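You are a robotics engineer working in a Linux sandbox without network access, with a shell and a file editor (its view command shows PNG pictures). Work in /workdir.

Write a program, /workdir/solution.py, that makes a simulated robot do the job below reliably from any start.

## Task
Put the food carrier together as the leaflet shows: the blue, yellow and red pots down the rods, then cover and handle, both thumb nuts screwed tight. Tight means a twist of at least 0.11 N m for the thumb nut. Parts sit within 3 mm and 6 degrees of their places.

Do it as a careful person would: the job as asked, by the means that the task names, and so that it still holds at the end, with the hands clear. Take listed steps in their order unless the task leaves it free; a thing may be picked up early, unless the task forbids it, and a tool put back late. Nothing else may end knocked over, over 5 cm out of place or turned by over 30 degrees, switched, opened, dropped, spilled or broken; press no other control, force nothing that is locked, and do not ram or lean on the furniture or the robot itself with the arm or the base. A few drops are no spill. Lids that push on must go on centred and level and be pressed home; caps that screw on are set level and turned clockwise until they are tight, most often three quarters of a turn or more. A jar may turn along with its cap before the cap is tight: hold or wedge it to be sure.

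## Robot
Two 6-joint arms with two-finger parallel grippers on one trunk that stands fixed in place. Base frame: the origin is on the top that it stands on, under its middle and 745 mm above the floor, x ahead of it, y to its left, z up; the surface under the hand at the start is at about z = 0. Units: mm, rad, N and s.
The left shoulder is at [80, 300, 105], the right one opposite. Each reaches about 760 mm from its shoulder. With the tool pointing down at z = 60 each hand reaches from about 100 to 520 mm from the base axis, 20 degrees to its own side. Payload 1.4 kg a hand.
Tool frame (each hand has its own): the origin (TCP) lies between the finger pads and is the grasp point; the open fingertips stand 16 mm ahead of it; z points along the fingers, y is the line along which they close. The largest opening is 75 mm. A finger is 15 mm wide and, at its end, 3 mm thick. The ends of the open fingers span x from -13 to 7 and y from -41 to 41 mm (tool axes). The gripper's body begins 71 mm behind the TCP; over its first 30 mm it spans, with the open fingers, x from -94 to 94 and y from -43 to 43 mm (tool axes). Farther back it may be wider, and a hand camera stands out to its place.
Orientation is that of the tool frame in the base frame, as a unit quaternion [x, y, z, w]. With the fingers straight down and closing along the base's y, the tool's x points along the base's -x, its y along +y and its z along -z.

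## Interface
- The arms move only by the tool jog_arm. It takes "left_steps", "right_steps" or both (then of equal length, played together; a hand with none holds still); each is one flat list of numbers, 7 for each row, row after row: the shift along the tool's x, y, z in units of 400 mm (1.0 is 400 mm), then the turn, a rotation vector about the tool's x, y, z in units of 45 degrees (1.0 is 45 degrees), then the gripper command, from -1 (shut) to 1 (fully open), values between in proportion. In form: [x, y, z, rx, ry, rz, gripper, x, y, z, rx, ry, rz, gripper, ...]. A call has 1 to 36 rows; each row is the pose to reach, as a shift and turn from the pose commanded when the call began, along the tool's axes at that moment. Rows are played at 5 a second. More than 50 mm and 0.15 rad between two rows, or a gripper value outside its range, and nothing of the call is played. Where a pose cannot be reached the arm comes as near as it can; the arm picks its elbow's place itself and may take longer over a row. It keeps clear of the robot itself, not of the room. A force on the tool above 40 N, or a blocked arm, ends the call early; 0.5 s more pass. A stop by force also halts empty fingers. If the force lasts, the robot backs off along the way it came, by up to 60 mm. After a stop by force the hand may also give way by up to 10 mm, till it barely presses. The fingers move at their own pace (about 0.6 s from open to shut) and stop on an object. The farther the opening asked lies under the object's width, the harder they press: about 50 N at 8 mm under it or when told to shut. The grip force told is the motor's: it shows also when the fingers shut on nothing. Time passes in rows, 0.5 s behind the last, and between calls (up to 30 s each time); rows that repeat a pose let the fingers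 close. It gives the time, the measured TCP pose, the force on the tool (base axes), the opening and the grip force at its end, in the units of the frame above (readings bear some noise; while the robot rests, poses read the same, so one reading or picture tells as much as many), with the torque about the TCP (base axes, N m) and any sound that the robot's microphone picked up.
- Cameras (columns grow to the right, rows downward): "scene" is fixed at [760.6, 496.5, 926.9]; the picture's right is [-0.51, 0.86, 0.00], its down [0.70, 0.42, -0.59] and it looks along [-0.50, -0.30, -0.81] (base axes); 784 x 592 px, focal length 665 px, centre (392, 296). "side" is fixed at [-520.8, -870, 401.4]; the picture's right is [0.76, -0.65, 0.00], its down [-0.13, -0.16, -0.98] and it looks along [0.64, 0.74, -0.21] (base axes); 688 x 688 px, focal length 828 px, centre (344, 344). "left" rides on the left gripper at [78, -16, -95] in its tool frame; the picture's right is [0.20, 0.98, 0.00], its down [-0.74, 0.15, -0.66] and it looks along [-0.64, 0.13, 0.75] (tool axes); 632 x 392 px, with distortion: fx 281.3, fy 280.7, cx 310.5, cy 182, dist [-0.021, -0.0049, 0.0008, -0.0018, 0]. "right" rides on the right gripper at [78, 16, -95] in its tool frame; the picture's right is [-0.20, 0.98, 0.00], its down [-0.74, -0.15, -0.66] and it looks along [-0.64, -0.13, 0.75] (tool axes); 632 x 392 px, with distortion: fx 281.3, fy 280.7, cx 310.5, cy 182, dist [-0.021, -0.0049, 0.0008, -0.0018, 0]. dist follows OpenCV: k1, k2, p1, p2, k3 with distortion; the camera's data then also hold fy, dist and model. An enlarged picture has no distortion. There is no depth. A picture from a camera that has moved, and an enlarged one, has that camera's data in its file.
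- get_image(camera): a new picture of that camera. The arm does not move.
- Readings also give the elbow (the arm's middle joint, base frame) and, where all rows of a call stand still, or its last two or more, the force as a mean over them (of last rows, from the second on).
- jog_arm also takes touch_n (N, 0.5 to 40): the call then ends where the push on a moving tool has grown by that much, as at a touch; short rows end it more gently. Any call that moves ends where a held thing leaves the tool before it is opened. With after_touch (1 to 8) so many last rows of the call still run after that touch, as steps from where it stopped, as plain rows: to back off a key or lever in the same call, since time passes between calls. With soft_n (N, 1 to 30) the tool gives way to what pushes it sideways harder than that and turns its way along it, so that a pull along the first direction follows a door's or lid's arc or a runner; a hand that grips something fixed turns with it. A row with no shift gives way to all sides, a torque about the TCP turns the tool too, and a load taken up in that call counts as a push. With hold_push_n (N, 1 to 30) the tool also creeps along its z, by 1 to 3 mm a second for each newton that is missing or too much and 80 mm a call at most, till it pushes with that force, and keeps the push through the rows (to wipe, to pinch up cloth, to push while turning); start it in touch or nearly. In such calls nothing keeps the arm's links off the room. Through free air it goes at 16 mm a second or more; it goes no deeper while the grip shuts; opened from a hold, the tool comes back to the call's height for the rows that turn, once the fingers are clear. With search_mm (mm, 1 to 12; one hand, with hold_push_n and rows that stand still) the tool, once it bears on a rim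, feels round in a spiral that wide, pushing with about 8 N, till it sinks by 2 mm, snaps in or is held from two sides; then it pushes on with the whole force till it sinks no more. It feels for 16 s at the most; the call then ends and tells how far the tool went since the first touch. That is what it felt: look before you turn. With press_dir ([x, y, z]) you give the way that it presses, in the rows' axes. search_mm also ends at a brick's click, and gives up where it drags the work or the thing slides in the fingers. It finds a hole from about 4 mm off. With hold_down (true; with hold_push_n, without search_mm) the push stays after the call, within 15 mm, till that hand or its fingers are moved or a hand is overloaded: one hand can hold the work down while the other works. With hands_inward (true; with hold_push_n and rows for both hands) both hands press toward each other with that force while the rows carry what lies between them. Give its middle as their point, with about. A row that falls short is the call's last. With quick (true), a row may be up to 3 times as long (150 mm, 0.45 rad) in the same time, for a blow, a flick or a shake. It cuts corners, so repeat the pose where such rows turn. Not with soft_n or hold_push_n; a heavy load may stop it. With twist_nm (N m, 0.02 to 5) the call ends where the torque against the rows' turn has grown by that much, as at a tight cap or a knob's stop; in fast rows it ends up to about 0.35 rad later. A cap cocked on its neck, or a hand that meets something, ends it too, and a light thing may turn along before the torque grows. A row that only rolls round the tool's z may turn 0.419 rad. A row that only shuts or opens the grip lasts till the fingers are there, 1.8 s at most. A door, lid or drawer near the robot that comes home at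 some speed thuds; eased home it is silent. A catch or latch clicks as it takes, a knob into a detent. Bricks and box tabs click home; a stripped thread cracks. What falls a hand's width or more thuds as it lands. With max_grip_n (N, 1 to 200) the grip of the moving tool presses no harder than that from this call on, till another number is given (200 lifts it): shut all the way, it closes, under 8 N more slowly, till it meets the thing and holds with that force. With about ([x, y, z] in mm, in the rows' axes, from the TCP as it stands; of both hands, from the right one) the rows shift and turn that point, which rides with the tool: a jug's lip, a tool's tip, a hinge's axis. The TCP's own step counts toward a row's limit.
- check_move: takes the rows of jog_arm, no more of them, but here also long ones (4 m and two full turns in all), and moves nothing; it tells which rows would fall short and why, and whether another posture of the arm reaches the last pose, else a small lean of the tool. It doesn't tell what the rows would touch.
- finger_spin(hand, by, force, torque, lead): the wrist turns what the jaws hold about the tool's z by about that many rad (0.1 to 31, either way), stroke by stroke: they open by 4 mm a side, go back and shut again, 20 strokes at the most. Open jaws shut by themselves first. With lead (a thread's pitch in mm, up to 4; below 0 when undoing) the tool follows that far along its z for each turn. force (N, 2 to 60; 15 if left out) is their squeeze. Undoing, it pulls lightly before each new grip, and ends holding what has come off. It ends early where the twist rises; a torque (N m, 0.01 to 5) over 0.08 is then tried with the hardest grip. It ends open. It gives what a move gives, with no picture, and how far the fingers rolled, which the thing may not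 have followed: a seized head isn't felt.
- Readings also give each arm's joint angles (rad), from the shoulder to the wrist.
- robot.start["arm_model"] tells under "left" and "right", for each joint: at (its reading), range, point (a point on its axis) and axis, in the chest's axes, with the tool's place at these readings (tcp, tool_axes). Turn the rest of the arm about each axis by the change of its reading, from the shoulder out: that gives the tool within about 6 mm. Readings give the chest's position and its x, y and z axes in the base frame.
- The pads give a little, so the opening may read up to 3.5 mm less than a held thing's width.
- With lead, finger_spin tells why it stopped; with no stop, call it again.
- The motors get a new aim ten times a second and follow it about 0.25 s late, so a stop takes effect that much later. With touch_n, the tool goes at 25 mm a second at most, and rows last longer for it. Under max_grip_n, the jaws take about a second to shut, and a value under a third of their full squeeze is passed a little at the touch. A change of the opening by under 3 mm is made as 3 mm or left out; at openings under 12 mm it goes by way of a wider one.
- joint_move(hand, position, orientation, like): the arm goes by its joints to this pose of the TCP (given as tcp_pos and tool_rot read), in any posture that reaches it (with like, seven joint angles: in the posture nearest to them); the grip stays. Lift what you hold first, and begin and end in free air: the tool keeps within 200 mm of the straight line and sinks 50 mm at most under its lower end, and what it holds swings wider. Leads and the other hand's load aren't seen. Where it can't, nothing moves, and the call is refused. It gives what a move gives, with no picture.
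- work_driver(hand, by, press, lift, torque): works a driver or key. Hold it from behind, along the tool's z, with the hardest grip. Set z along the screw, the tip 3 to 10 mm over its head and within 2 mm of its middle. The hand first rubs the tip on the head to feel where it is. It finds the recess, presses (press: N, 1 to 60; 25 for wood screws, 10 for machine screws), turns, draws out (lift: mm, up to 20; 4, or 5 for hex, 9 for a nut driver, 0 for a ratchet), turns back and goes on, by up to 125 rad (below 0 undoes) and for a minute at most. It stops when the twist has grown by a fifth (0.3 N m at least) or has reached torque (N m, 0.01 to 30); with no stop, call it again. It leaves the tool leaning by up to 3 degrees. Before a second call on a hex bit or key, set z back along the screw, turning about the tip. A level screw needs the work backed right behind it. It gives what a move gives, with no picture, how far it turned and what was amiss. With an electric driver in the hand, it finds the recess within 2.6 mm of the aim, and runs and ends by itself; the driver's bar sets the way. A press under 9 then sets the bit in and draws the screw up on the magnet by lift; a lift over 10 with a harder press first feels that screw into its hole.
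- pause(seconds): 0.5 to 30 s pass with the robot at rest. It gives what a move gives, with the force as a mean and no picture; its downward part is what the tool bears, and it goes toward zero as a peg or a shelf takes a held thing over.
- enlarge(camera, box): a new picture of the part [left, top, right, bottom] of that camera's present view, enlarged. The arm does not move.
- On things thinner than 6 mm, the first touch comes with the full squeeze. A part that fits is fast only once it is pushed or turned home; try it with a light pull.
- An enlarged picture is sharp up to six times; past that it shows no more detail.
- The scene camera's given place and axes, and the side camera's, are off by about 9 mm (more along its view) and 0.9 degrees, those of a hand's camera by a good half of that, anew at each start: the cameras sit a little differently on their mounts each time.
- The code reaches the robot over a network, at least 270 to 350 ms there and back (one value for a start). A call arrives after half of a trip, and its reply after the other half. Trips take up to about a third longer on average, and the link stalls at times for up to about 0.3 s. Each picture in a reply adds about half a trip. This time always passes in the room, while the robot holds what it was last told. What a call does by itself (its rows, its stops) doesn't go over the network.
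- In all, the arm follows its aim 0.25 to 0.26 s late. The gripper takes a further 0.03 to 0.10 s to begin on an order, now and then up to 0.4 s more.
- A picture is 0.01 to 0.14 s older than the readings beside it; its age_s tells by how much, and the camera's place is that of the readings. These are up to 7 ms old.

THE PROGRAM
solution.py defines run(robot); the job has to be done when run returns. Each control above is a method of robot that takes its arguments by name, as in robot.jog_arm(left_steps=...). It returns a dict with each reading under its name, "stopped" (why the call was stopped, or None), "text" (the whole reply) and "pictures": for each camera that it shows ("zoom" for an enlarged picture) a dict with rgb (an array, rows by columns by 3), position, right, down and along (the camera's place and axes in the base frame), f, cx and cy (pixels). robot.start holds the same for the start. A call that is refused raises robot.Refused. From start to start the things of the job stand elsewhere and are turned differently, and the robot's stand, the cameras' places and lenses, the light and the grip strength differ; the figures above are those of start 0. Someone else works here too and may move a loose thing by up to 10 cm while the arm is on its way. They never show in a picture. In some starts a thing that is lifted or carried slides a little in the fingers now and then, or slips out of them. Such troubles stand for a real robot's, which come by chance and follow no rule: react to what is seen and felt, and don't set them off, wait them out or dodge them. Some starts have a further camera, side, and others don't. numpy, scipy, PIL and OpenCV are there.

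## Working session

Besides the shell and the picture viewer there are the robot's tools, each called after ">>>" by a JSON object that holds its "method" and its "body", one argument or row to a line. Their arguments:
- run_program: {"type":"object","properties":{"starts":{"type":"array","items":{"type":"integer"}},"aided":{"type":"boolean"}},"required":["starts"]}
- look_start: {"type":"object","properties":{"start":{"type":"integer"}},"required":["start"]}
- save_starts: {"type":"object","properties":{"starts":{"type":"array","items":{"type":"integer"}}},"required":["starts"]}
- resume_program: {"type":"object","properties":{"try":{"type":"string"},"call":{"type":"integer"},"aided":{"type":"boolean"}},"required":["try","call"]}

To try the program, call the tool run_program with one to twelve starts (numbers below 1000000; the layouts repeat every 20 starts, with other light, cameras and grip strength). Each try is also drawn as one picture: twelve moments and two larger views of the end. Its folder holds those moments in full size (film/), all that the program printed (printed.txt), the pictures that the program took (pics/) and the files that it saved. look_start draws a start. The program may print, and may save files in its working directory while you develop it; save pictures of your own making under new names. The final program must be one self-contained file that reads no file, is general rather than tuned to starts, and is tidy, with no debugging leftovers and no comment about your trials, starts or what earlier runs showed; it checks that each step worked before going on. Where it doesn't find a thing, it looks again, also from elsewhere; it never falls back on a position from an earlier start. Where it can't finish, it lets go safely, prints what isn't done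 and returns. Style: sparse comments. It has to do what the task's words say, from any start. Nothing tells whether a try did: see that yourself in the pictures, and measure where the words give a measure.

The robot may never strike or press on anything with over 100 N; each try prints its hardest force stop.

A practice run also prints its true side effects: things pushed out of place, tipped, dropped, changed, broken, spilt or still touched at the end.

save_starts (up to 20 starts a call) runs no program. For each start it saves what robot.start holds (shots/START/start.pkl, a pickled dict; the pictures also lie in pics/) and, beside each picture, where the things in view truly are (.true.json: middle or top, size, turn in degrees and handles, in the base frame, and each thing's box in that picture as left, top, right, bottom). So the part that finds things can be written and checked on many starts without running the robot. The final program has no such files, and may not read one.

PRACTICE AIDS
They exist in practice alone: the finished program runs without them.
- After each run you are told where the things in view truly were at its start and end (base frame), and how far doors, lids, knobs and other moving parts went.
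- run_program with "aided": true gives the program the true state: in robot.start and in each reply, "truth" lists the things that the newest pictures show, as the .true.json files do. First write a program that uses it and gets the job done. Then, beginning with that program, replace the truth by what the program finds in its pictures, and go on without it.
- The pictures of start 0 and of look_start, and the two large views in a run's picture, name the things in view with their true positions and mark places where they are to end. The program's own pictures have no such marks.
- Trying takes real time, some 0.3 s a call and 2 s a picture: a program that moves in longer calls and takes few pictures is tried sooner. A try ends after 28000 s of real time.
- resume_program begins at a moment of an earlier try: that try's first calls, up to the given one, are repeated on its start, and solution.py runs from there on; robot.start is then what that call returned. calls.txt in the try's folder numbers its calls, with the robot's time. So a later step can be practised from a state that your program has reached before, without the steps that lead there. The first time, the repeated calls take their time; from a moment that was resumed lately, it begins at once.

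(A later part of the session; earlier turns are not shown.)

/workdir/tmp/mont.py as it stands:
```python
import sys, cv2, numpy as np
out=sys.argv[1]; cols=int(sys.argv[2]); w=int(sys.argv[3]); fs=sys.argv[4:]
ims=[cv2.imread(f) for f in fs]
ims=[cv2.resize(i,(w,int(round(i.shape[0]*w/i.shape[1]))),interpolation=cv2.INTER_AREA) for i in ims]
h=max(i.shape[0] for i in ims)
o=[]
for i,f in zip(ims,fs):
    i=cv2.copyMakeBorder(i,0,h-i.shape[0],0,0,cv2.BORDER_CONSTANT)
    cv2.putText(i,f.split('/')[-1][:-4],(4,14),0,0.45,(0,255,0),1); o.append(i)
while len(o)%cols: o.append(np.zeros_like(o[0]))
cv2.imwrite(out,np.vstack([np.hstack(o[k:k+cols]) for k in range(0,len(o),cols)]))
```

>>> {"method": "run_program", "body": {
  "starts": [0,1,2,3,4,5],
  "aided": true
}}

```text
start 0: the program ran to its end; ended at 580 s after 359 calls; force stops 0; side effects: none; picture: runs/026_start0/film.png
truly, at the start (base frame, mm): carrier frame middle [389.0, 76.0, 76.0], turned 127.0 degrees; blue enamel pot middle [320.0, -133.0, 27.0], turned 0.0 degrees; yellow enamel pot middle [308.0, 550.0, 27.0], turned 0.0 degrees; red enamel pot middle [307.0, 400.0, 27.0], turned 0.0 degrees; enamel cover middle [320.0, -283.0, 20.0], turned 0.0 degrees; carrying handle middle [442.0, 475.0, 32.0], turned -90.0 degrees; thumb nut middle [452.0, -148.0, 13.0], turned -90.0 degrees; thumb nut middle [452.0, -228.0, 13.0], turned -90.0 degrees; cover tray middle [355.0, -208.0, 6.0], turned -90.0 degrees; pot tray middle [342.0, 475.0, 6.0], turned -90.0 degrees; food carrier leaflet middle [605.0, 127.0, 133.0], turned -90.0 degrees; linen tray middle [505.0, -203.0, -157.0], turned -90.0 degrees; brown carton front bottom flap middle [86.0, 237.0, -161.0], turned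 to 0.0 degrees (shut 90.0, open 0.0)
truly, at the end (base frame, mm): carrier frame middle [389.0, 76.0, 76.0], turned 127.0 degrees; blue enamel pot middle [390.0, 75.0, 28.0], turned -52.0 degrees; yellow enamel pot middle [390.0, 75.0, 68.0], turned -52.0 degrees; red enamel pot middle [390.0, 75.0, 108.0], turned -52.0 degrees; enamel cover middle [390.0, 77.0, 138.0], turned 128.0 degrees; carrying handle middle [390.0, 76.0, 164.0], turned 128.0 degrees; thumb nut middle [433.0, 19.0, 155.0], turned 45.0 degrees; thumb nut middle [345.0, 133.0, 155.0], turned 12.0 degrees; pot tray middle [342.0, 475.0, 6.0], turned -90.0 degrees; cover tray middle [355.0, -208.0, 6.0], turned -90.0 degrees; balcony door left sash middle [289.0, 741.0, 362.0], slid to 0.0 (shut 0.0, open 600.0); food carrier leaflet middle [605.0, 127.0, 133.0], turned -90.0 degrees
truly, parts that move: brown carton front bottom flap turns from 90 (shut) to 0 (open) degrees: 0 at the start, 0 to 0 on the way, 0 at the end; balcony door left sash slides from 0 (shut) to 600 (open) mm: 0 at the start, 0 to 0 on the way, 0 at the end

start 1: the program ran to its end; ended at 670 s after 401 calls; force stops 0; side effects: none; picture: runs/026_start1/film.png
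truly, at the start (base frame, mm): carrier frame middle [389.0, 165.0, 76.0], turned -72.0 degrees; blue enamel pot middle [320.0, -83.0, 27.0], turned 0.0 degrees; yellow enamel pot middle [305.0, 605.0, 27.0], turned 2.0 degrees; red enamel pot middle [310.0, 455.0, 27.0], turned 2.0 degrees; enamel cover middle [320.0, -233.0, 20.0], turned 0.0 degrees; carrying handle middle [443.0, 535.0, 32.0], turned -88.0 degrees; thumb nut middle [452.0, -98.0, 13.0], turned -90.0 degrees; thumb nut middle [452.0, -178.0, 13.0], turned -90.0 degrees; cover tray middle [355.0, -158.0, 6.0], turned -90.0 degrees; food carrier leaflet middle [609.0, 262.0, 133.0], turned -91.0 degrees; pot tray middle [343.0, 532.0, 6.0], turned -88.0 degrees; pane tray middle [200.0, -153.0, -149.0], turned -90.0 degrees
truly, at the end (base frame, mm): carrier frame middle [389.0, 165.0, 76.0], turned -71.0 degrees; blue enamel pot middle [390.0, 164.0, 28.0], turned -71.0 degrees; yellow enamel pot middle [389.0, 164.0, 68.0], turned -71.0 degrees; red enamel pot middle [390.0, 164.0, 108.0], turned -71.0 degrees; enamel cover middle [390.0, 164.0, 138.0], turned 109.0 degrees; carrying handle middle [389.0, 165.0, 164.0], turned 109.0 degrees; thumb nut middle [413.0, 97.0, 155.0], turned -121.0 degrees; thumb nut middle [366.0, 233.0, 155.0], turned -94.0 degrees; pot tray middle [343.0, 532.0, 6.0], turned -88.0 degrees; cover tray middle [355.0, -158.0, 6.0], turned -90.0 degrees; food carrier leaflet middle [609.0, 262.0, 133.0], turned -91.0 degrees; balcony door left sash middle [289.0, 791.0, 362.0], slid to 0.0 (shut 0.0, open 600.0)
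truly, parts that move: balcony door left sash slides from 0 (shut) to 600 (open) mm: 0 at the start, 0 to 0 on the way, 0 at the end

start 2: the program ran to its end; ended at 573 s after 341 calls; force stops 0; side effects: none; picture: runs/026_start2/film.png
truly, at the start (base frame, mm): carrier frame middle [389.0, 120.0, 76.0], turned -177.0 degrees; blue enamel pot middle [317.0, -117.0, 27.0], turned 1.0 degrees; yellow enamel pot middle [308.0, 553.0, 27.0], turned 2.0 degrees; red enamel pot middle [313.0, 403.0, 27.0], turned 2.0 degrees; enamel cover middle [319.0, -267.0, 20.0], turned 1.0 degrees; carrying handle middle [445.0, 482.0, 32.0], turned -88.0 degrees; thumb nut middle [449.0, -130.0, 13.0], turned -89.0 degrees; thumb nut middle [450.0, -210.0, 13.0], turned -89.0 degrees; cover tray middle [353.0, -192.0, 6.0], turned -89.0 degrees; pot tray middle [345.0, 479.0, 6.0], turned -88.0 degrees; food carrier leaflet middle [611.0, 113.0, 133.0], turned -90.0 degrees; airlock tray middle [505.0, 127.0, -277.0], turned -90.0 degrees
truly, at the end (base frame, mm): carrier frame middle [389.0, 120.0, 76.0], turned -177.0 degrees; blue enamel pot middle [390.0, 120.0, 28.0], turned 3.0 degrees; yellow enamel pot middle [390.0, 119.0, 68.0], turned 3.0 degrees; red enamel pot middle [389.0, 120.0, 108.0], turned 3.0 degrees; enamel cover middle [389.0, 120.0, 138.0], turned 3.0 degrees; carrying handle middle [388.0, 120.0, 164.0], turned -177.0 degrees; thumb nut middle [317.0, 116.0, 155.0], turned -31.0 degrees; thumb nut middle [461.0, 124.0, 155.0], turned -112.0 degrees; pot tray middle [345.0, 479.0, 6.0], turned -88.0 degrees; cover tray middle [353.0, -192.0, 6.0], turned -89.0 degrees; balcony door left sash middle [289.0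, 741.0, 362.0], slid to 0.0 (shut 0.0, open 600.0); food carrier leaflet middle [611.0, 113.0, 133.0], turned -90.0 degrees
truly, parts that move: balcony door left sash slides from 0 (shut) to 600 (open) mm: 0 at the start, 0 to 0 on the way, 0 at the end

start 3: the program ran to its end; ended at 666 s after 260 calls; force stops 0; side effects: none; picture: runs/026_start3/film.png
truly, at the start (base frame, mm): carrier frame middle [400.0, 175.0, 76.0], turned 80.0 degrees; blue enamel pot middle [320.0, -133.0, 27.0], turned 0.0 degrees; yellow enamel pot middle [320.0, 537.0, 27.0], turned 0.0 degrees; red enamel pot middle [320.0, 387.0, 27.0], turned 0.0 degrees; enamel cover middle [320.0, -283.0, 20.0], turned 0.0 degrees; carrying handle middle [455.0, 462.0, 32.0], turned -90.0 degrees; thumb nut middle [452.0, -148.0, 13.0], turned -90.0 degrees; thumb nut middle [452.0, -228.0, 13.0], turned -90.0 degrees; cover tray middle [355.0, -208.0, 6.0], turned -90.0 degrees; pot tray middle [355.0, 462.0, 6.0], turned -90.0 degrees; grooved pillar middle [296.0, -313.0, -110.0], turned -90.0 degrees; food carrier leaflet middle [605.0, 127.0, 133.0], turned -90.0 degrees; grooved pillar middle [232.0, -313.0, -110.0], turned -90.0 degrees; linen tray middle [505.0, -203.0, -157.0], turned -90.0 degrees; grooved pillar middle [168.0, -313.0, -110.0], turned -90.0 degrees; pane tray middle [200.0, -203.0, -149.0], turned -90.0 degrees
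truly, at the end (base frame, mm): carrier frame middle [400.0, 175.0, 76.0], turned 80.0 degrees; blue enamel pot middle [270.0, 19.0, 22.0], turned 45.0 degrees; yellow enamel pot middle [320.0, 537.0, 27.0], turned 0.0 degrees; red enamel pot middle [320.0, 387.0, 27.0], turned 0.0 degrees; enamel cover middle [320.0, -283.0, 20.0], turned 0.0 degrees; carrying handle middle [455.0, 462.0, 32.0], turned -90.0 degrees; thumb nut middle [452.0, -148.0, 13.0], turned -90.0 degrees; thumb nut middle [452.0, -228.0, 13.0], turned -90.0 degrees; pot tray middle [355.0, 462.0, 6.0], turned -90.0 degrees; cover tray middle [355.0, -208.0, 6.0], turned -90.0 degrees; grooved pillar middle [296.0, -313.0, -110.0], turned -90.0 degrees; grooved pillar middle [232.0, -313.0, -110.0], turned -90.0 degrees; grooved pillar middle [168.0, -313.0, -110.0], turned -90.0 degrees; balcony door left sash middle [289.0, 741.0, 362.0], slid to 0.0 (shut 0.0, open 600.0); grooved pillar middle [104.0, -313.0, -110.0], turned -90.0 degrees; food carrier leaflet middle [605.0, 127.0, 133.0], turned -90.0 degrees
truly, parts that move: balcony door left sash slides from 0 (shut) to 600 (open) mm: 0 at the start, 0 to 0 on the way, 0 at the end

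start 4: the program ran to its end; ended at 349 s after 180 calls; force stops 0; side effects: tiffin pot2 is still touched; picture: runs/026_start4/film.png
truly, at the start (base frame, mm): carrier frame middle [394.0, 165.0, 76.0], turned -116.0 degrees; blue enamel pot middle [318.0, -89.0, 27.0], turned -1.0 degrees; yellow enamel pot middle [320.0, 587.0, 27.0], turned 0.0 degrees; red enamel pot middle [320.0, 437.0, 27.0], turned 0.0 degrees; enamel cover middle [317.0, -239.0, 20.0], turned -1.0 degrees; carrying handle middle [455.0, 512.0, 32.0], turned -90.0 degrees; thumb nut middle [450.0, -105.0, 13.0], turned -91.0 degrees; thumb nut middle [449.0, -185.0, 13.0], turned -91.0 degrees; cover tray middle [353.0, -164.0, 6.0], turned -91.0 degrees; pot tray middle [355.0, 512.0, 6.0], turned -90.0 degrees; grooved pillar middle [296.0, -263.0, -110.0], turned -90.0 degrees; grooved pillar middle [232.0, -263.0, -110.0], turned -90.0 degrees; folded teal t-shirt middle [506.0, -148.0, -127.0], turned -89.0 degrees; folded teal t-shirt middle [505.0, -156.0, -148.0], turned -91.0 degrees; grooved pillar middle [168.0, -263.0, -110.0], turned -90.0 degrees; linen tray middle [505.0, -153.0, -157.0], turned -90.0 degrees
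truly, at the end (base frame, mm): carrier frame middle [394.0, 165.0, 76.0], turned -116.0 degrees; blue enamel pot middle [393.0, 165.0, 28.0], turned 63.0 degrees; yellow enamel pot middle [394.0, 164.0, 68.0], turned -103.0 degrees; red enamel pot middle [299.0, 303.0, 246.0], turned 43.0 degrees; enamel cover middle [317.0, -239.0, 20.0], turned -1.0 degrees; carrying handle middle [455.0, 512.0, 32.0], turned -90.0 degrees; thumb nut middle [450.0, -105.0, 13.0], turned -91.0 degrees; thumb nut middle [449.0, -185.0, 13.0], turned -91.0 degrees; pot tray middle [355.0, 512.0, 6.0], turned -90.0 degrees; cover tray middle [353.0, -164.0, 6.0], turned -91.0 degrees; grooved pillar middle [296.0, -263.0, -110.0], turned -90.0 degrees; grooved pillar middle [232.0, -263.0, -110.0], turned -90.0 degrees; grooved pillar middle [168.0, -263.0, -110.0], turned -90.0 degrees; food carrier leaflet middle [607.0, 172.0, 133.0], turned -89.0 degrees; grooved pillar middle [104.0, -263.0, -110.0], turned -90.0 degrees; balcony door left sash middle [289.0, 791.0, 362.0], slid to 0.0 (shut 0.0, open 600.0)
truly, parts that move: balcony door left sash slides from 0 (shut) to 600 (open) mm: 0 at the start, 0 to 0 on the way, 0 at the end

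start 5: the program ran to its end; ended at 535 s after 349 calls; force stops 0; side effects: none; picture: runs/026_start5/film.png
truly, at the start (base frame, mm): carrier frame middle [385.0, 116.0, 76.0], turned 9.0 degrees; blue enamel pot middle [320.0, -133.0, 27.0], turned 0.0 degrees; yellow enamel pot middle [310.0, 545.0, 27.0], turned -2.0 degrees; red enamel pot middle [279.0, 397.0, 27.0], turned -173.0 degrees; enamel cover middle [320.0, -283.0, 20.0], turned 0.0 degrees; carrying handle middle [442.0, 465.0, 32.0], turned -92.0 degrees; thumb nut middle [452.0, -148.0, 13.0], turned -90.0 degrees; thumb nut middle [452.0, -228.0, 13.0], turned -90.0 degrees; cover tray middle [355.0, -208.0, 6.0], turned -90.0 degrees; pot tray middle [342.0, 469.0, 6.0], turned -92.0 degrees; grooved pillar middle [296.0, -313.0, -110.0], turned -90.0 degrees; food carrier leaflet middle [605.0, 127.0, 133.0], turned -90.0 degrees; linen tray middle [505.0, -203.0, -157.0], turned -90.0 degrees; pane tray middle [200.0, -203.0, -149.0], turned -90.0 degrees
truly, at the end (base frame, mm): carrier frame middle [385.0, 116.0, 76.0], turned 9.0 degrees; blue enamel pot middle [384.0, 116.0, 28.0], turned 9.0 degrees; yellow enamel pot middle [384.0, 115.0, 68.0], turned 9.0 degrees; red enamel pot middle [385.0, 116.0, 108.0], turned -171.0 degrees; enamel cover middle [320.0, -283.0, 20.0], turned 0.0 degrees; carrying handle middle [442.0, 465.0, 32.0], turned -92.0 degrees; thumb nut middle [452.0, -148.0, 13.0], turned -90.0 degrees; thumb nut middle [452.0, -228.0, 13.0], turned -90.0 degrees; pot tray middle [342.0, 469.0, 6.0], turned -92.0 degrees; cover tray middle [355.0, -208.0, 6.0], turned -90.0 degrees; grooved pillar middle [296.0, -313.0, -110.0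], turned -90.0 degrees; balcony door left sash middle [289.0, 741.0, 362.0], slid to 0.0 (shut 0.0, open 600.0); food carrier leaflet middle [605.0, 127.0, 133.0], turned -90.0 degrees
truly, parts that move: balcony door left sash slides from 0 (shut) to 600 (open) mm: 0 at the start, 0 to 0 on the way, 0 at the end
```

```bash
cd /workdir && cat > tmp/brief.sh <<'E'
#!/bin/sh
# brief.sh run start [pattern]
f=/workdir/runs/$1_start$2/log.txt
grep -E "${3:-PRINT|TROUBLE|!!|CRASH|SOUND|TRAYS|SETTLED|FIND|TIGHT|Error|SURVEY}" $f | cut -c1-${4:-210}
E
chmod +x tmp/brief.sh; for s in 0 1 2; do echo "== $s"; tmp/brief.sh 026 $s "PRINT|TROUBLE|!!|CRASH|SOUND|TRAYS|FIND|Error|SURVEY|found|False" 230 | tail -n +10; done; tmp/brief.sh 026 0 TRAYS 400
```

```text
== 0
   12 c14 TRAYS ['(347.4 475.3 0.0 yaw 179.4 tilt 0.0)', '(358.5 -205.7 -0.0 yaw -0.5 tilt 0.0)'] [([342.0, 475.0, 6.0], -90.0), ([355.0, -208.0, 6.0], -90.0)] [('blue pot', '2.24', '0 err [ 1.   0.1 -0.5]'), ('yellow pot', '0.59'
  567 c357 PRINT The food carrier is put together and both thumb nuts are tight.
== 1
   12 c14 TRAYS ['(347.5 541.0 0.0 yaw 0.6 tilt 0.0)', '(356.1 -148.0 0.0 yaw -0.6 tilt 0.0)'] [([343.0, 532.0, 6.0], -88.0), ([355.0, -158.0, 6.0], -90.0)] [('blue pot', '2.11', '0 err [-0.7  8.9 -0.5]'), ('yellow pot', '0.63', '
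   57 c32 PRINT blue pot: it did not come up with the hand
   57 c32 TROUBLE at take < fetch < mount
   75 c40 PRINT blue pot: it is out of sight
   75 c40 TROUBLE at measure < thread < mount
  152 c83 !! stopped in row 6 (left hand): the held thing left the tool; the commanded pose is now the measured one | gap 0.0 F [1.6, 3.4, -0.2] (309.8 557.4 82.4 yaw -180.0 tilt 142.9) load (314.1 618.2 46.1 yaw -178.3 tilt 3.3)
  152 c83 PRINT yellow pot: the left arm was stopped in row 6 (left hand): the held thing left the tool; the commanded pose is now the measured one
  152 c83 TROUBLE at send < play < glide < take < fetch < mount
  157 c86 SURVEY ['yellow pot']
  161 c89 found yellow pot (309.6 609.9 5.1 yaw 3.3 tilt 0.2) 0.63 TRUE [308.0, 608.0, 27.0] yaw 3.0 tilt 0 err [ 1.6  2.  -0.4]
  345 c197 !! stopped in row 6 (left hand): the held thing left the tool; the commanded pose is now the measured one | gap 0.0 F [0.9, -2.4, -0.2] (347.0 -159.8 153.6 yaw 125.7 tilt 138.0) load (348.7 -164.9 126.0 yaw -156.7 tilt 
  345 c197 PRINT cover: the left arm was stopped in row 6 (left hand): the held thing left the tool; the commanded pose is now the measured one
  345 c197 TROUBLE at send < play < travel < thread < mount
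  351 c200 SURVEY ['cover']
  357 c203 found cover (319.7 -192.8 4.6 yaw 16.2 tilt 0.2) 0.00 TRUE [320.0, -195.0, 20.0] yaw 16.0 tilt 0 err [-0.3  2.2 -0.9]
  658 c399 PRINT The food carrier is put together and both thumb nuts are tight.
== 2
   12 c14 TRAYS ['(350.5 -200.7 0.0 yaw 1.0 tilt 0.0)', '(342.8 468.8 0.0 yaw 1.5 tilt 0.0)'] [([345.0, 479.0, 6.0], -88.0), ([353.0, -192.0, 6.0], -89.0)] [('blue pot', '2.38', 'rr [ -4.1 -11.7  -0.4]'), ('yellow pot', '0.66', 'r
  559 c339 PRINT The food carrier is put together and both thumb nuts are tight.
   12 c14 TRAYS ['(347.4 475.3 0.0 yaw 179.4 tilt 0.0)', '(358.5 -205.7 -0.0 yaw -0.5 tilt 0.0)'] [([342.0, 475.0, 6.0], -90.0), ([355.0, -208.0, 6.0], -90.0)] [('blue pot', '2.24', '0 err [ 1.   0.1 -0.5]'), ('yellow pot', '0.59', '0 err [ 6.5  0.8 -0.5]'), ('red pot', '0.34', '0 err [ 5.8  0.8 -0.5]')]
```

```bash
cd /workdir && for s in 3 4 5; do echo "== $s"; tmp/brief.sh 026 $s "PRINT|TROUBLE|!!|CRASH|SOUND|TRAYS|FIND|Error|SURVEY|found|False|STEP" 200 | tail -n +10 | head -48; done
```

```text
== 3
   59 c26 TRAYS ['(367.2 454.8 0.0 yaw -0.9 tilt 0.0)', '(367.9 -216.6 0.0 yaw 90.7 tilt 0.0)'] [([355.0, 462.0, 6.0], -90.0), ([355.0, -208.0, 6.0], -90.0)] [('blue pot', '1.64', '0 err [-0.   7.8 -0
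   66 c29 STEP blue pot (320.0 -125.2 4.8 yaw 0.7 tilt 0.0) [-1, 0] -1 left pitch 45 0.3s
   72 c32 STEP blue pot (323.6 -134.7 5.4 yaw -0.3 tilt 0.0) [-1, 0] -1 left pitch 45 0.1s
   98 c46 !! stopped in row 5 (left hand): the held thing left the tool; the commanded pose is now the measured one | gap 0.0 F [0.8, 0.4, -2.6] (357.6 -32.9 190.2 yaw 163.3 tilt 129.8) load (333.0 -9
   98 c46 PRINT blue pot: the left arm was stopped in row 5 (left hand): the held thing left the tool; the commanded pose is now the measured one
   98 c46 TROUBLE at send < play < travel < thread < mount
  104 c49 SURVEY ['blue pot']
  204 c83 PRINT blue pot: cannot find the blue pot
  204 c83 TROUBLE at survey < fetch < mount
  207 c84 SURVEY ['blue pot']
  316 c119 PRINT blue pot: cannot find the blue pot
  316 c119 TROUBLE at survey < fetch < mount
  319 c120 SURVEY ['blue pot']
  413 c152 PRINT blue pot: cannot find the blue pot
  413 c152 TROUBLE at survey < fetch < mount
  416 c153 SURVEY ['blue pot']
  493 c184 PRINT blue pot: cannot find the blue pot
  493 c184 TROUBLE at survey < fetch < mount
  496 c185 SURVEY ['blue pot']
  514 c193 found blue pot (358.4 -78.6 6.9 yaw 7.5 tilt 5.6) 1.64 TRUE [354.0, -76.0, 32.0] yaw 8.0 tilt 6 err [ 4.7 -4.7 -3.7]
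  514 c193 STEP blue pot (358.4 -78.6 6.9 yaw 7.5 tilt 5.6) [-1, 0] -1 left pitch 45 0.2s
  528 c199 STEP blue pot (360.0 -77.1 9.1 yaw 7.7 tilt 6.0) [-1, 0] -1 left pitch 45 0.1s
  569 c217 !! None | gap 3.8 F [0.9, 0.3, 0.1] (370.7 216.7 205.7 yaw -136.9 tilt 133.8) load (410.0 173.5 170.6 yaw 75.9 tilt 2.4)
  569 c217 PRINT blue pot: the left arm was out of reach
  569 c217 TROUBLE at send < play < glide < thread < mount
  572 c220 !! None | gap 3.8 F [-2.2, 2.2, -4.1] (368.0 225.6 206.1 yaw -132.8 tilt 132.1) load (411.0 186.2 170.9 yaw 80.2 tilt 3.8)
  572 c220 PRINT blue pot: the left arm was out of reach
  572 c220 TROUBLE at send < play < travel < thread < mount
  586 c231 FIND CARRIER
  601 c233 SURVEY ['frame']
  601 c235 found frame (405.4 174.2 -0.0 yaw 79.7 tilt 0.0) 0.00 TRUE [400.0, 175.0, 76.0] yaw 80.0 tilt 0 err [ 5.4 -0.8  0.5]
  601 c236 PRINT blue pot: the carrier was not where it had been
  601 c236 TROUBLE at watch < measure < thread < mount
  624 c247 FIND CARRIER
  639 c249 SURVEY ['frame']
  639 c251 found frame (405.7 174.4 0.0 yaw 79.7 tilt 0.0) 0.00 TRUE [400.0, 175.0, 76.0] yaw 80.0 tilt 0 err [ 5.7 -0.6  0.5]
  639 c252 PRINT blue pot: the carrier was not where it had been
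  639 c252 TROUBLE at watch < measure < thread < mount
  643 c253 PRINT Not done: the blue pot is not in its place. Not on the rods: red pot, yellow pot, blue pot, cover, handle, first thumb nut, second thumb nut. The nuts may not be tight.
  643 c253 STEP blue pot (260.0 20.0 0.0 yaw 45.0 tilt 0.0) [-1] -1 left pitch 35 0.4s
== 4
   13 c14 TRAYS ['(328.8 -166.5 0.0 yaw -1.0 tilt 0.0)', '(334.7 507.3 0.0 yaw -0.5 tilt 0.0)'] [([355.0, 512.0, 6.0], -90.0), ([353.0, -164.0, 6.0], -91.0)] [('blue pot', '2.30', 'rr [-25.   -4.3  -0
   30 c17 STEP blue pot (305.8 -90.5 5.0 yaw -1.0 tilt 0.0) [-1, 0] -1 left pitch 40 0.3s
   36 c20 STEP blue pot (309.4 -94.9 5.6 yaw -0.6 tilt 0.0) [-1, 0] -1 left pitch 40 0.1s
  110 c65 STEP yellow pot (314.3 583.3 5.1 yaw 0.1 tilt 0.0) [-1, 0] -1 left pitch 35 0.2s
  125 c69 STEP yellow pot (313.0 583.2 5.2 yaw 0.2 tilt 0.0) [-1, 0] -1 left pitch 35 0.2s
  204 c122 SETTLED yellow pot False frame (388.7 162.3 -0.1 yaw 63.8 tilt 0.1) TRUE [394.0, 164.0, 68.0] yaw -103.0 tilt 0 err [-4.4 -3.3 -0.3]
  204 c122 PRINT yellow pot: it has not come to rest in its place
  204 c122 TROUBLE at mount
  208 c124 STEP red pot (314.4 434.5 5.1 yaw 0.1 tilt 0.0) [-1, 0] -1 left pitch 40 0.2s
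  220 c128 STEP red pot (314.4 434.7 4.9 yaw 0.0 tilt 0.0) [-1, 0] -1 left pitch 40 0.2s
  265 c148 !! None | gap 4.4 F [0.7, -1.5, 1.0] (355.4 207.2 179.8 yaw -141.8 tilt 139.9) load (392.6 162.0 144.0 yaw 64.2 tilt 1.1)
  265 c148 PRINT red pot: the left arm was out of reach
  265 c148 TROUBLE at send < play < glide < thread < mount
  287 c160 !! None | gap 4.4 F [-2.0, 2.7, -3.9] (350.6 197.9 176.5 yaw -129.7 tilt 139.4) load (396.7 160.6 141.9 yaw 75.4 tilt 2.5)
  287 c160 PRINT red pot: the left arm was out of reach
  287 c160 TROUBLE at send < play < glide < thread < mount
  289 c162 STEP red pot (200.0 80.0 0.0 yaw -90.0 tilt 0.0) [-1] -1 left pitch 25 0.3s
  289 c162 PRINT red pot: no free path for the left arm
  289 c162 TROUBLE at travel < set_down < thread < mount
  294 c164 STEP red pot (200.0 80.0 0.0 yaw -90.0 tilt 0.0) [-1] -1 left pitch 25 0.3s
  294 c164 PRINT red pot: no free path for the left arm
  294 c164 TROUBLE at travel < set_down < thread < mount
  298 c166 STEP red pot (200.0 80.0 0.0 yaw -90.0 tilt 0.0) [-1] -1 left pitch 25 0.3s
  298 c166 PRINT red pot: no free path for the left arm
  298 c166 TROUBLE at travel < set_down < thread < mount
  303 c168 STEP red pot (200.0 80.0 0.0 yaw -90.0 tilt 0.0) [-1] -1 left pitch 25 0.3s
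  303 c168 PRINT red pot: no free path for the left arm
  303 c168 TROUBLE at travel < set_down < thread < mount
  308 c170 STEP red pot (200.0 80.0 0.0 yaw -90.0 tilt 0.0) [-1] -1 left pitch 25 0.3s
  308 c170 PRINT red pot: no free path for the left arm
  308 c170 TROUBLE at travel < set_down < thread < mount
  313 c172 STEP red pot (200.0 80.0 0.0 yaw -90.0 tilt 0.0) [-1] -1 left pitch 25 0.3s
  313 c172 PRINT red pot: no free path for the left arm
  313 c172 TROUBLE at travel < set_down < thread < mount
  318 c174 STEP red pot (200.0 80.0 0.0 yaw -90.0 tilt 0.0) [-1] -1 left pitch 25 0.3s
  330 c176 !! None | gap 4.4 F [-0.6, 0.9, -0.4] (264.0 81.9 105.0 yaw 75.6 tilt 145.4) load (207.7 98.4 69.5 yaw -78.4 tilt 5.1)
  330 c176 PRINT red pot: the left arm was out of reach
  330 c176 TROUBLE at send < play < travel < set_down < thread < mount
  332 c177 PRINT Not done: the red pot is not in its place. Not on the rods: red pot, cover, handle, first thumb nut, second thumb nut. The nuts may not be tight.
  332 c177 STEP red pot (200.0 80.0 0.0 yaw -90.0 tilt 0.0) [-1] -1 left pitch 25 0.3s
  334 c178 !! None | gap 4.4 F [-1.5, 1.7, -1.3] (263.5 80.8 104.6 yaw 74.9 tilt 145.2) load (207.4 97.9 69.1 yaw -79.1 tilt 4.9)
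== 5
   12 c14 TRAYS ['(363.8 -212.2 0.0 yaw -0.3 tilt 0.0)', '(348.9 462.7 0.0 yaw 177.7 tilt 0.0)'] [([342.0, 469.0, 6.0], -92.0), ([355.0, -208.0, 6.0], -90.0)] [('blue pot', '2.08', '0 err [ 6.5 -7.  -
   28 c17 STEP blue pot (321.1 -138.6 5.0 yaw -0.4 tilt 0.0) [-1, 0] -1 left pitch 30 0.2s
   33 c20 STEP blue pot (319.1 -138.9 4.6 yaw -0.5 tilt 0.1) [-1, 0] -1 left pitch 30 0.1s
  131 c93 STEP yellow pot (316.7 545.8 5.1 yaw -2.6 tilt 0.0) [-1, 0] -1 left pitch 30 0.2s
  144 c97 STEP yellow pot (315.9 545.7 4.8 yaw -2.6 tilt 0.1) [-1, 0] -1 left pitch 30 0.2s
  212 c139 STEP red pot (285.8 397.6 5.1 yaw 6.7 tilt 0.0) [-1, 0] -1 left pitch 25 0.1s
  224 c143 STEP red pot (285.5 397.7 4.8 yaw 6.7 tilt 0.0) [-1, 0] -1 left pitch 25 0.1s
  300 c195 STEP cover (322.3 -283.4 5.0 yaw -0.5 tilt 0.0) [-1, 0] none 0.2s
  310 c199 STEP cover (323.3 -286.6 4.2 yaw -0.4 tilt 0.1) [-1, 0] none 0.2s
  310 c199 STEP cover (323.3 -286.6 4.2 yaw -0.4 tilt 0.1) [-1, 0] none 0.2s
  315 c202 STEP cover (323.5 -286.5 4.3 yaw -0.4 tilt 0.1) [-1, 0] none 0.2s
  315 c202 STEP cover (323.5 -286.5 4.3 yaw -0.4 tilt 0.1) [-1, 0] none 0.2s
  320 c205 STEP cover (323.3 -286.3 4.3 yaw -0.4 tilt 0.1) [-1, 0] none 0.2s
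  320 c205 STEP cover (323.3 -286.3 4.3 yaw -0.4 tilt 0.1) [-1, 0] none 0.2s
  324 c208 STEP cover (323.3 -286.2 4.4 yaw -0.4 tilt 0.1) [-1, 0] none 0.2s
  324 c208 STEP cover (323.3 -286.2 4.4 yaw -0.4 tilt 0.1) [-1, 0] none 0.2s
  328 c211 STEP cover (323.2 -286.3 4.3 yaw -0.4 tilt 0.1) [-1, 0] none 0.2s
  328 c211 PRINT cover: there is no way to hold it
  328 c211 TROUBLE at fetch < mount
  335 c214 STEP cover (323.2 -286.3 4.3 yaw -0.4 tilt 0.1) [-1, 0] none 0.2s
  337 c217 STEP cover (323.3 -286.3 4.3 yaw -0.4 tilt 0.1) [-1, 0] none 0.2s
  337 c217 STEP cover (323.3 -286.3 4.3 yaw -0.4 tilt 0.1) [-1, 0] none 0.2s
  343 c220 STEP cover (323.8 -286.3 4.5 yaw -0.3 tilt 0.1) [-1, 0] none 0.2s
  343 c220 STEP cover (323.8 -286.3 4.5 yaw -0.3 tilt 0.1) [-1, 0] none 0.2s
  348 c223 STEP cover (323.8 -286.3 4.4 yaw -0.3 tilt 0.1) [-1, 0] none 0.2s
  348 c223 STEP cover (323.8 -286.3 4.4 yaw -0.3 tilt 0.1) [-1, 0] none 0.2s
  352 c226 STEP cover (323.8 -286.3 4.4 yaw -0.3 tilt 0.1) [-1, 0] none 0.2s
  352 c226 STEP cover (323.8 -286.3 4.4 yaw -0.3 tilt 0.1) [-1, 0] none 0.2s
  356 c229 STEP cover (323.8 -286.2 4.4 yaw -0.3 tilt 0.1) [-1, 0] none 0.2s
  356 c229 PRINT cover: there is no way to hold it
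  356 c229 TROUBLE at fetch < mount
  359 c230 STEP cover (323.8 -286.2 4.4 yaw -0.3 tilt 0.1) [-1, 0] none 0.2s
  362 c233 STEP cover (324.2 -286.3 4.6 yaw -0.3 tilt 0.1) [-1, 0] none 0.2s
  362 c233 STEP cover (324.2 -286.3 4.6 yaw -0.3 tilt 0.1) [-1, 0] none 0.2s
  366 c236 STEP cover (324.2 -286.4 4.5 yaw -0.3 tilt 0.1) [-1, 0] none 0.2s
  366 c236 STEP cover (324.2 -286.4 4.5 yaw -0.3 tilt 0.1) [-1, 0] none 0.2s
  369 c239 STEP cover (324.2 -286.5 4.5 yaw -0.3 tilt 0.1) [-1, 0] none 0.2s
  369 c239 STEP cover (324.2 -286.5 4.5 yaw -0.3 tilt 0.1) [-1, 0] none 0.2s
  373 c242 STEP cover (324.2 -286.5 4.5 yaw -0.3 tilt 0.1) [-1, 0] none 0.2s
  373 c242 STEP cover (324.2 -286.5 4.5 yaw -0.3 tilt 0.1) [-1, 0] none 0.2s
  377 c245 STEP cover (324.3 -286.5 4.4 yaw -0.3 tilt 0.1) [-1, 0] none 0.2s
  377 c245 PRINT cover: there is no way to hold it
  377 c245 TROUBLE at fetch < mount
  384 c248 STEP cover (324.3 -286.5 4.4 yaw -0.3 tilt 0.1) [-1, 0] none 0.2s
  387 c251 STEP cover (324.6 -286.6 4.5 yaw -0.3 tilt 0.1) [-1, 0] none 0.2s
  387 c251 STEP cover (324.6 -286.6 4.5 yaw -0.3 tilt 0.1) [-1, 0] none 0.2s
  392 c254 STEP cover (324.6 -286.6 4.5 yaw -0.3 tilt 0.1) [-1, 0] none 0.2s
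  392 c254 STEP cover (324.6 -286.6 4.5 yaw -0.3 tilt 0.1) [-1, 0] none 0.2s
```

```bash
cd /workdir && awk '$1>=150 && $1<=208' runs/026_start4/log.txt | cut -c1-175; grep -n "reach" runs/026_start4/calls.txt | head -5; sed -n 146,149p runs/026_start4/calls.txt | cut -c1-600
```

```text
  156 c81 watcher (258.4 -89.1 246.5 yaw 148.2 tilt 92.1)
  156 c82   see yellow pot left #62 q 0.78 s 0.4 sh 0.56 d [-0.1  0.   0.1] 0.1 (390.1 158.1 174.1 yaw 63.4 tilt 0.8)
  156 c82   see frame left #63 q 0.81 s 1.8 sh 0.31 d [ 0.3 -1.1  0.2] 0.3 (388.2 160.6 -0.1 yaw 64.0 tilt 0.0)
  156 c83   see blue pot scene #64 q 0.80 s 1.4 sh 0.55 d [1.2 0.7 2.6] 0.4 (387.9 160.7 6.0 yaw 63.6 tilt 0.0)
  156 c83   see frame scene #65 q 0.74 s 0.7 sh 0.28 d [0.2 0.2 0.3] 0.0 (388.2 160.6 -0.1 yaw 63.9 tilt 0.0)
  156 c83   see yellow pot scene #66 q 0.62 s 1.9 sh 0.93 d [0.9 0.8 2.3] 0.5 (389.5 159.3 174.2 yaw 63.2 tilt 0.8)
  156 c84   see blue pot right #67 q 0.72 s 1.7 sh 0.35 d [-4.7 -1.2 -2.7] 0.7 (387.7 162.0 6.0 yaw 63.5 tilt 0.1)
  156 c84   see frame right #68 q 0.75 s 1.5 sh 0.24 d [-0.1 -0.3  0.7] 0.4 (388.6 162.1 -0.1 yaw 63.9 tilt 0.1)
  156 c84   miss yellow pot right #69 q 0.59 s 1.4 share 0.78
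  156 c84 misfit 2.52 [48.8  48.52]
  162 c86   see yellow pot left #70 q 0.79 s 0.6 sh 0.56 d [ 0.  -0.1  0. ] 0.1 (391.2 161.1 143.3 yaw 63.9 tilt 0.9)
  162 c86   see blue pot left #71 q 0.83 s 1.1 sh 0.38 d [-0.2 -0.6  0.2] 0.1 (388.2 162.0 5.8 yaw 63.5 tilt 0.1)
  162 c86   see frame left #72 q 0.81 s 0.7 sh 0.21 d [ 0.1 -0.   0. ] 0.1 (388.6 162.0 -0.1 yaw 63.9 tilt 0.1)
  162 c87   see blue pot scene #73 q 0.80 s 0.8 sh 0.39 d [1.9 0.7 3. ] 0.1 (388.2 162.0 5.8 yaw 63.5 tilt 0.1)
  162 c87   see frame scene #74 q 0.77 s 0.6 sh 0.26 d [-0.2 -0.  -0.4] 0.1 (388.6 162.0 -0.1 yaw 63.9 tilt 0.1)
  162 c87   see yellow pot scene #75 q 0.62 s 2.0 sh 0.93 d [1.3 0.2 2.2] 0.3 (391.1 161.0 143.3 yaw 63.8 tilt 0.9)
  162 c88   see blue pot right #76 q 0.80 s 0.8 sh 0.35 d [ 0.2  0.2 -0.3] 0.1 (388.2 161.9 5.8 yaw 63.5 tilt 0.1)
  162 c88   see frame right #77 q 0.66 s 2.0 sh 0.19 d [ 0.1  0.3 -0.5] 0.4 (388.2 161.8 -0.1 yaw 63.9 tilt 0.0)
  162 c88   see yellow pot right #78 q 0.65 s 1.8 sh 0.77 d [-0.   0.8  0.1] 0.3 (391.1 161.3 143.5 yaw 63.8 tilt 0.9)
  162 c88 misfit 2.38 [18.02 17.78]
  167 c90   see yellow pot left #79 q 0.76 s 0.5 sh 0.57 d [ 0.1 -0.1 -0. ] 0.1 (391.2 161.1 135.7 yaw 63.9 tilt 0.6)
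  167 c90   see blue pot left #80 q 0.81 s 1.3 sh 0.40 d [ 0.  -0.3  0.5] 0.1 (388.2 161.9 5.9 yaw 63.5 tilt 0.1)
  167 c90   see frame left #81 q 0.80 s 0.9 sh 0.19 d [ 0.2 -0.1 -0. ] 0.1 (388.5 162.0 -0.1 yaw 63.9 tilt 0.0)
  167 c91   see blue pot scene #82 q 0.80 s 0.8 sh 0.38 d [2.  0.7 3.2] 0.1 (388.2 161.9 5.9 yaw 63.4 tilt 0.1)
  167 c91   see frame scene #83 q 0.76 s 0.8 sh 0.20 d [-1.1 -0.3 -1.7] 0.1 (388.5 161.9 -0.1 yaw 63.9 tilt 0.0)
  167 c91   see yellow pot scene #84 q 0.62 s 1.1 sh 0.93 d [1.2 0.5 2. ] 0.2 (391.0 161.2 135.5 yaw 64.0 tilt 0.6)
  167 c92   see blue pot right #85 q 0.79 s 1.4 sh 0.33 d [ 0.3  0.1 -0.3] 0.1 (388.2 161.9 5.9 yaw 63.4 tilt 0.1)
  167 c92   see frame right #86 q 0.74 s 2.1 sh 0.18 d [ 0.2  0.4 -0.6] 0.4 (388.3 161.9 -0.1 yaw 63.9 tilt 0.0)
  167 c92   see yellow pot right #87 q 0.64 s 1.2 sh 0.76 d [ 0.1  0.3 -0.2] 0.3 (391.0 161.3 135.6 yaw 64.0 tilt 0.6)
  167 c92 misfit 2.35 [10.07  9.95]
  171 c94   see yellow pot left #88 q 0.78 s 0.3 sh 0.56 d [ 0.1 -0.1 -0.1] 0.0 (391.0 161.3 132.5 yaw 63.9 tilt 0.5)
  171 c94   see blue pot left #89 q 0.81 s 0.8 sh 0.37 d [ 0.1 -0.   0.3] 0.0 (388.2 161.9 6.0 yaw 63.4 tilt 0.1)
  171 c94   see frame left #90 q 0.72 s 0.6 sh 0.18 d [ 0.1 -0.1 -0.1] 0.1 (388.5 162.0 -0.1 yaw 63.9 tilt 0.0)
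  171 c95   see blue pot scene #91 q 0.80 s 0.8 sh 0.37 d [2.  0.7 3.2] 0.1 (388.2 161.9 6.0 yaw 63.4 tilt 0.1)
  171 c95   see frame scene #92 q 0.75 s 0.4 sh 0.20 d [-0.   0.1  0. ] 0.0 (388.5 162.0 -0.1 yaw 63.9 tilt 0.0)
  171 c95   see yellow pot scene #93 q 0.63 s 0.6 sh 0.93 d [1.  0.3 1.3] 0.1 (390.9 161.3 132.4 yaw 63.9 tilt 0.5)
  171 c96   see blue pot right #94 q 0.78 s 1.3 sh 0.33 d [ 0.1 -0.2  0.2] 0.1 (388.2 162.0 6.0 yaw 63.4 tilt 0.1)
  171 c96   see frame right #95 q 0.75 s 2.0 sh 0.18 d [ 0.2  0.3 -0.4] 0.4 (388.4 162.0 -0.1 yaw 63.9 tilt 0.0)
  171 c96   see yellow pot right #96 q 0.63 s 1.0 sh 0.76 d [ 0.2  0.3 -0.1] 0.2 (390.9 161.3 132.4 yaw 63.9 tilt 0.5)
  171 c96 misfit 2.26 [6.88 6.76]
  175 c98   see yellow pot left #97 q 0.77 s 0.5 sh 0.56 d [ 0.1 -0.1 -0. ] 0.0 (389.7 161.0 131.1 yaw 63.8 tilt 0.3)
  175 c98   see blue pot left #98 q 0.80 s 1.7 sh 0.35 d [-0.3 -0.2 -0.1] 0.1 (388.1 161.9 6.0 yaw 63.4 tilt 0.1)
  175 c98   see frame left #99 q 0.77 s 0.6 sh 0.18 d [-0.1 -0.   0.1] 0.1 (388.4 162.0 -0.1 yaw 63.9 tilt 0.0)
  175 c99   see blue pot scene #100 q 0.80 s 0.8 sh 0.37 d [1.9 0.7 3.1] 0.1 (388.1 161.9 6.0 yaw 63.4 tilt 0.1)
  175 c99   see frame scene #101 q 0.75 s 0.5 sh 0.20 d [0.7 0.3 1.1] 0.0 (388.4 162.0 -0.1 yaw 63.9 tilt 0.0)
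  175 c99   see yellow pot scene #102 q 0.63 s 0.8 sh 0.93 d [1.  0.4 1.3] 0.1 (389.9 161.1 131.1 yaw 63.8 tilt 0.3)
  175 c100   see blue pot right #103 q 0.78 s 1.0 sh 0.33 d [ 0.3  0.3 -0.4] 0.1 (388.2 162.0 6.0 yaw 63.4 tilt 0.1)
  175 c100   see frame right #104 q 0.71 s 2.1 sh 0.17 d [ 0.3  0.5 -0.6] 0.4 (388.4 162.0 -0.1 yaw 63.9 tilt 0.0)
  175 c100   see yellow pot right #105 q 0.64 s 1.3 sh 0.76 d [ 0. -0. -0.] 0.3 (389.9 161.2 131.2 yaw 63.8 tilt 0.3)
  175 c100 misfit 1.50 [5.7 5.5]
  178 c102   see yellow pot left #106 q 0.78 s 0.2 sh 0.56 d [ 0.  -0.1 -0. ] 0.0 (389.4 161.8 130.3 yaw 64.0 tilt 0.1)
  178 c102   see blue pot left #107 q 0.79 s 1.8 sh 0.35 d [ 0.4  0.2 -0.4] 0.1 (388.2 162.0 6.1 yaw 63.4 tilt 0.1)
  178 c102   see frame left #108 q 0.77 s 1.1 sh 0.18 d [ 0.1  0.1 -0.2] 0.1 (388.4 162.0 -0.1 yaw 63.9 tilt 0.0)
  178 c103   see blue pot scene #109 q 0.79 s 0.7 sh 0.38 d [1.8 0.6 2.8] 0.1 (388.2 162.0 6.1 yaw 63.4 tilt 0.1)
  178 c103   see frame scene #110 q 0.74 s 0.5 sh 0.20 d [-0.1  0.  -0.2] 0.0 (388.4 162.0 -0.1 yaw 63.9 tilt 0.0)
  178 c103   see yellow pot scene #111 q 0.62 s 1.3 sh 0.93 d [1.1 0.3 1.7] 0.2 (389.3 161.6 130.3 yaw 63.9 tilt 0.1)
  178 c104   see blue pot right #112 q 0.77 s 1.1 sh 0.33 d [ 0.2  0.1 -0.1] 0.1 (388.2 162.0 6.1 yaw 63.3 tilt 0.1)
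  178 c104   see frame right #113 q 0.72 s 2.0 sh 0.17 d [ 0.3  0.5 -0.6] 0.3 (388.4 162.0 -0.1 yaw 63.9 tilt 0.0)
  178 c104   see yellow pot right #114 q 0.64 s 1.4 sh 0.76 d [ 0.1 -0.   0.1] 0.3 (389.3 161.6 130.4 yaw 63.9 tilt 0.2)
  178 c104 misfit 0.89 [4.89 4.77]
  182 c106   see yellow pot left #115 q 0.78 s 0.2 sh 0.56 d [ 0. -0. -0.] 0.0 (389.1 161.2 130.4 yaw 63.9 tilt 0.2)
  182 c106   see blue pot left #116 q 0.78 s 1.7 sh 0.35 d [ 0.4  0.1 -0.3] 0.1 (388.2 162.0 6.1 yaw 63.3 tilt 0.1)
  182 c106   see frame left #117 q 0.74 s 1.0 sh 0.18 d [ 0.2  0.  -0.2] 0.1 (388.4 162.0 -0.1 yaw 63.9 tilt 0.0)
  182 c107   see blue pot scene #118 q 0.79 s 0.6 sh 0.38 d [1.7 0.6 2.7] 0.1 (388.2 162.0 6.1 yaw 63.3 tilt 0.1)
  182 c107   see frame scene #119 q 0.75 s 0.5 sh 0.20 d [0.7 0.3 1.1] 0.0 (388.4 162.0 -0.1 yaw 63.9 tilt 0.0)
  182 c107   see yellow pot scene #120 q 0.63 s 0.9 sh 0.93 d [0.9 0.3 1.4] 0.1 (389.0 161.0 130.4 yaw 63.8 tilt 0.2)
  182 c108   see blue pot right #121 q 0.78 s 1.3 sh 0.33 d [ 0.2 -0.  -0. ] 0.1 (388.2 162.0 6.1 yaw 63.3 tilt 0.1)
  182 c108   see frame right #122 q 0.76 s 1.7 sh 0.17 d [ 0.2  0.3 -0.4] 0.3 (388.4 162.1 -0.1 yaw 63.9 tilt 0.0)
  182 c108   see yellow pot right #123 q 0.63 s 1.2 sh 0.76 d [ 0.1 -0.   0. ] 0.3 (389.0 161.1 130.4 yaw 63.8 tilt 0.2)
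  182 c108 misfit 0.99 [4.71 4.94]
  186 c110   see yellow pot left #124 q 0.78 s 0.2 sh 0.56 d [ 0. -0.  0.] 0.0 (389.3 162.1 130.5 yaw 63.9 tilt 0.2)
  186 c110   see blue pot left #125 q 0.79 s 2.0 sh 0.35 d [ 0.4  0.2 -0.1] 0.0 (388.2 162.1 6.2 yaw 63.3 tilt 0.1)
  186 c110   see frame left #126 q 0.74 s 1.6 sh 0.18 d [-0.   0.2  0.1] 0.2 (388.4 162.1 -0.1 yaw 63.9 tilt 0.1)
  186 c111   see blue pot scene #127 q 0.79 s 0.7 sh 0.38 d [1.7 0.6 2.7] 0.1 (388.2 162.1 6.2 yaw 63.3 tilt 0.1)
  186 c111   see frame scene #128 q 0.74 s 0.5 sh 0.20 d [-0.1  0.  -0.1] 0.0 (388.4 162.1 -0.1 yaw 63.8 tilt 0.1)
  186 c111   see yellow pot scene #129 q 0.63 s 2.4 sh 0.93 d [ 0.8 -0.1  1.1] 0.2 (389.3 161.8 130.5 yaw 63.9 tilt 0.2)
  186 c112   see blue pot right #130 q 0.77 s 1.1 sh 0.33 d [ 0.1 -0.1  0.1] 0.1 (388.3 162.1 6.2 yaw 63.3 tilt 0.1)
  186 c112   see frame right #131 q 0.75 s 1.7 sh 0.17 d [ 0.2  0.3 -0.4] 0.3 (388.4 162.1 -0.1 yaw 63.9 tilt 0.1)
  186 c112   see yellow pot right #132 q 0.63 s 1.1 sh 0.76 d [ 0.1 -0.1 -0.1] 0.1 (389.3 161.8 130.5 yaw 63.8 tilt 0.2)
  186 c112 misfit 0.65 [4.86 5.  ]
  191 c114   see yellow pot left #133 q 0.78 s 0.3 sh 0.56 d [ 0.  -0.1 -0. ] 0.1 (389.9 160.9 122.4 yaw 63.8 tilt 0.5)
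  191 c114   see blue pot left #134 q 0.79 s 1.7 sh 0.32 d [-0.2 -1.1 -0. ] 0.2 (388.1 161.3 6.2 yaw 63.2 tilt 0.1)
  191 c114   see frame left #135 q 0.68 s 0.6 sh 0.19 d [ 0.1 -0.  -0. ] 0.1 (388.3 161.3 -0.1 yaw 63.8 tilt 0.1)
  191 c115   see blue pot scene #136 q 0.79 s 2.1 sh 0.36 d [2.  1.4 3.2] 0.1 (388.0 161.8 6.2 yaw 63.3 tilt 0.1)
  191 c115   see frame scene #137 q 0.72 s 1.0 sh 0.13 d [-0.2  0.1 -0.3] 0.1 (388.2 161.9 -0.1 yaw 63.8 tilt 0.1)
  191 c115   see yellow pot scene #138 q 0.66 s 1.3 sh 0.93 d [0.8 0.6 1.2] 0.1 (389.9 161.7 122.2 yaw 63.9 tilt 0.5)
  191 c116   see blue pot right #139 q 0.78 s 0.9 sh 0.33 d [ 0.3  0.3 -0.4] 0.1 (388.1 162.0 6.2 yaw 63.3 tilt 0.1)
  191 c116   see frame right #140 q 0.77 s 1.0 sh 0.09 d [ 0.  -0.1  0.1] 0.2 (388.3 162.0 -0.1 yaw 63.8 tilt 0.1)
  191 c116   see yellow pot right #141 q 0.61 s 0.8 sh 0.76 d [ 0.1  0.1 -0.1] 0.2 (390.0 161.7 122.3 yaw 63.9 tilt 0.5)
  191 c116 misfit 1.40 [-3.15 -3.5 ]
  199 c118 RELEASE yellow pot (0.6 -1.5 46.2 yaw 0.1 tilt 0.5)
  199 c118   LOOSEN yellow pot
  204 c120   see frame left #142 q 0.79 s 0.4 sh 0.32 d [0.2 0.5 0.1] 0.1 (388.4 162.3 -0.1 yaw 63.8 tilt 0.1)
  204 c120   see yellow pot left #143 q 0.70 s 3.1 sh 0.43 d [ 1.2 -1.8 -0. ] 3.0 (389.2 160.7 46.4 yaw 66.7 tilt 0.8)
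  204 c121   see blue pot scene #144 q 0.74 s 0.5 sh 0.37 d [0.6 0.3 1.1] 0.1 (388.3 162.1 6.2 yaw 63.3 tilt 0.1)
  204 c121   see frame scene #145 q 0.78 s 1.5 sh 0.49 d [2.6 0.8 3.6] 0.1 (388.7 162.2 -0.1 yaw 63.8 tilt 0.1)
  204 c121   see yellow pot scene #146 q 0.69 s 2.4 sh 0.93 d [1.  0.2 1.2] 1.2 (389.4 160.7 46.2 yaw 67.6 tilt 0.1)
  204 c122   see frame right #147 q 0.73 s 1.9 sh 0.34 d [-0.4 -1.   1.1] 0.2 (388.7 162.2 -0.1 yaw 63.8 tilt 0.1)
  204 c122   see yellow pot right #148 q 0.77 s 1.9 sh 0.54 d [ 0.4 -0.  -0.2] 0.2 (389.6 160.7 46.2 yaw 67.5 tilt 0.1)
  204 c122 misfit 6.16 [-79.41 -79.31]
  204 c122 SETTLED yellow pot False frame (388.7 162.3 -0.1 yaw 63.8 tilt 0.1) TRUE [394.0, 164.0, 68.0] yaw -103.0 tilt 0 err [-4.4 -3.3 -0.3]
  204 c122 PRINT yellow pot: it has not come to rest in its place
  204 c122 TROUBLE at mount
  208 c123 CHECKPOINT rec123
  208 c123 misfit 6.16 [-79.41 -79.31]
  208 c124   miss blue pot scene #149 q 0.54 s 1.6 share 0.90
  208 c124   see frame scene #150 q 0.74 s 1.0 sh 0.57 d [1.8 0.6 2.9] 0.1 (388.6 162.2 -0.1 yaw 63.8 tilt 0.1)
  208 c124   see yellow pot scene #151 q 0.70 s 1.7 sh 0.94 d [ 1.5 -1.2  1.6] 0.7 (389.3 160.8 46.1 yaw 63.1 tilt 0.1)
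  208 c124 misfit 2.31 [-79.37 -79.66]
  208 c124 SETTLED yellow pot True frame (388.6 162.2 -0.1 yaw 63.8 tilt 0.1) TRUE [394.0, 164.0, 68.0] yaw -103.0 tilt 0 err [-5.3 -1.8 -0.6]
  208 c124 CHECKPOINT yellow
  208 c124 STEP red pot (314.4 434.5 5.1 yaw 0.1 tilt 0.0) [-1, 0] -1 left pitch 40 0.2s
146 262.1 s enlarge
147 262.9 s enlarge
148 264.8 s jog_arm
149 266.7 s pause
```

```bash
cd /workdir && rm -f tmp/a.png; d=runs/026_start4; python3 tmp/mont.py tmp/a.png 3 600 $d/o133.jpg $d/o138.jpg $d/o141.jpg $d/o143.jpg $d/o146.jpg $d/o148.jpg
```

```text
(no output)
```

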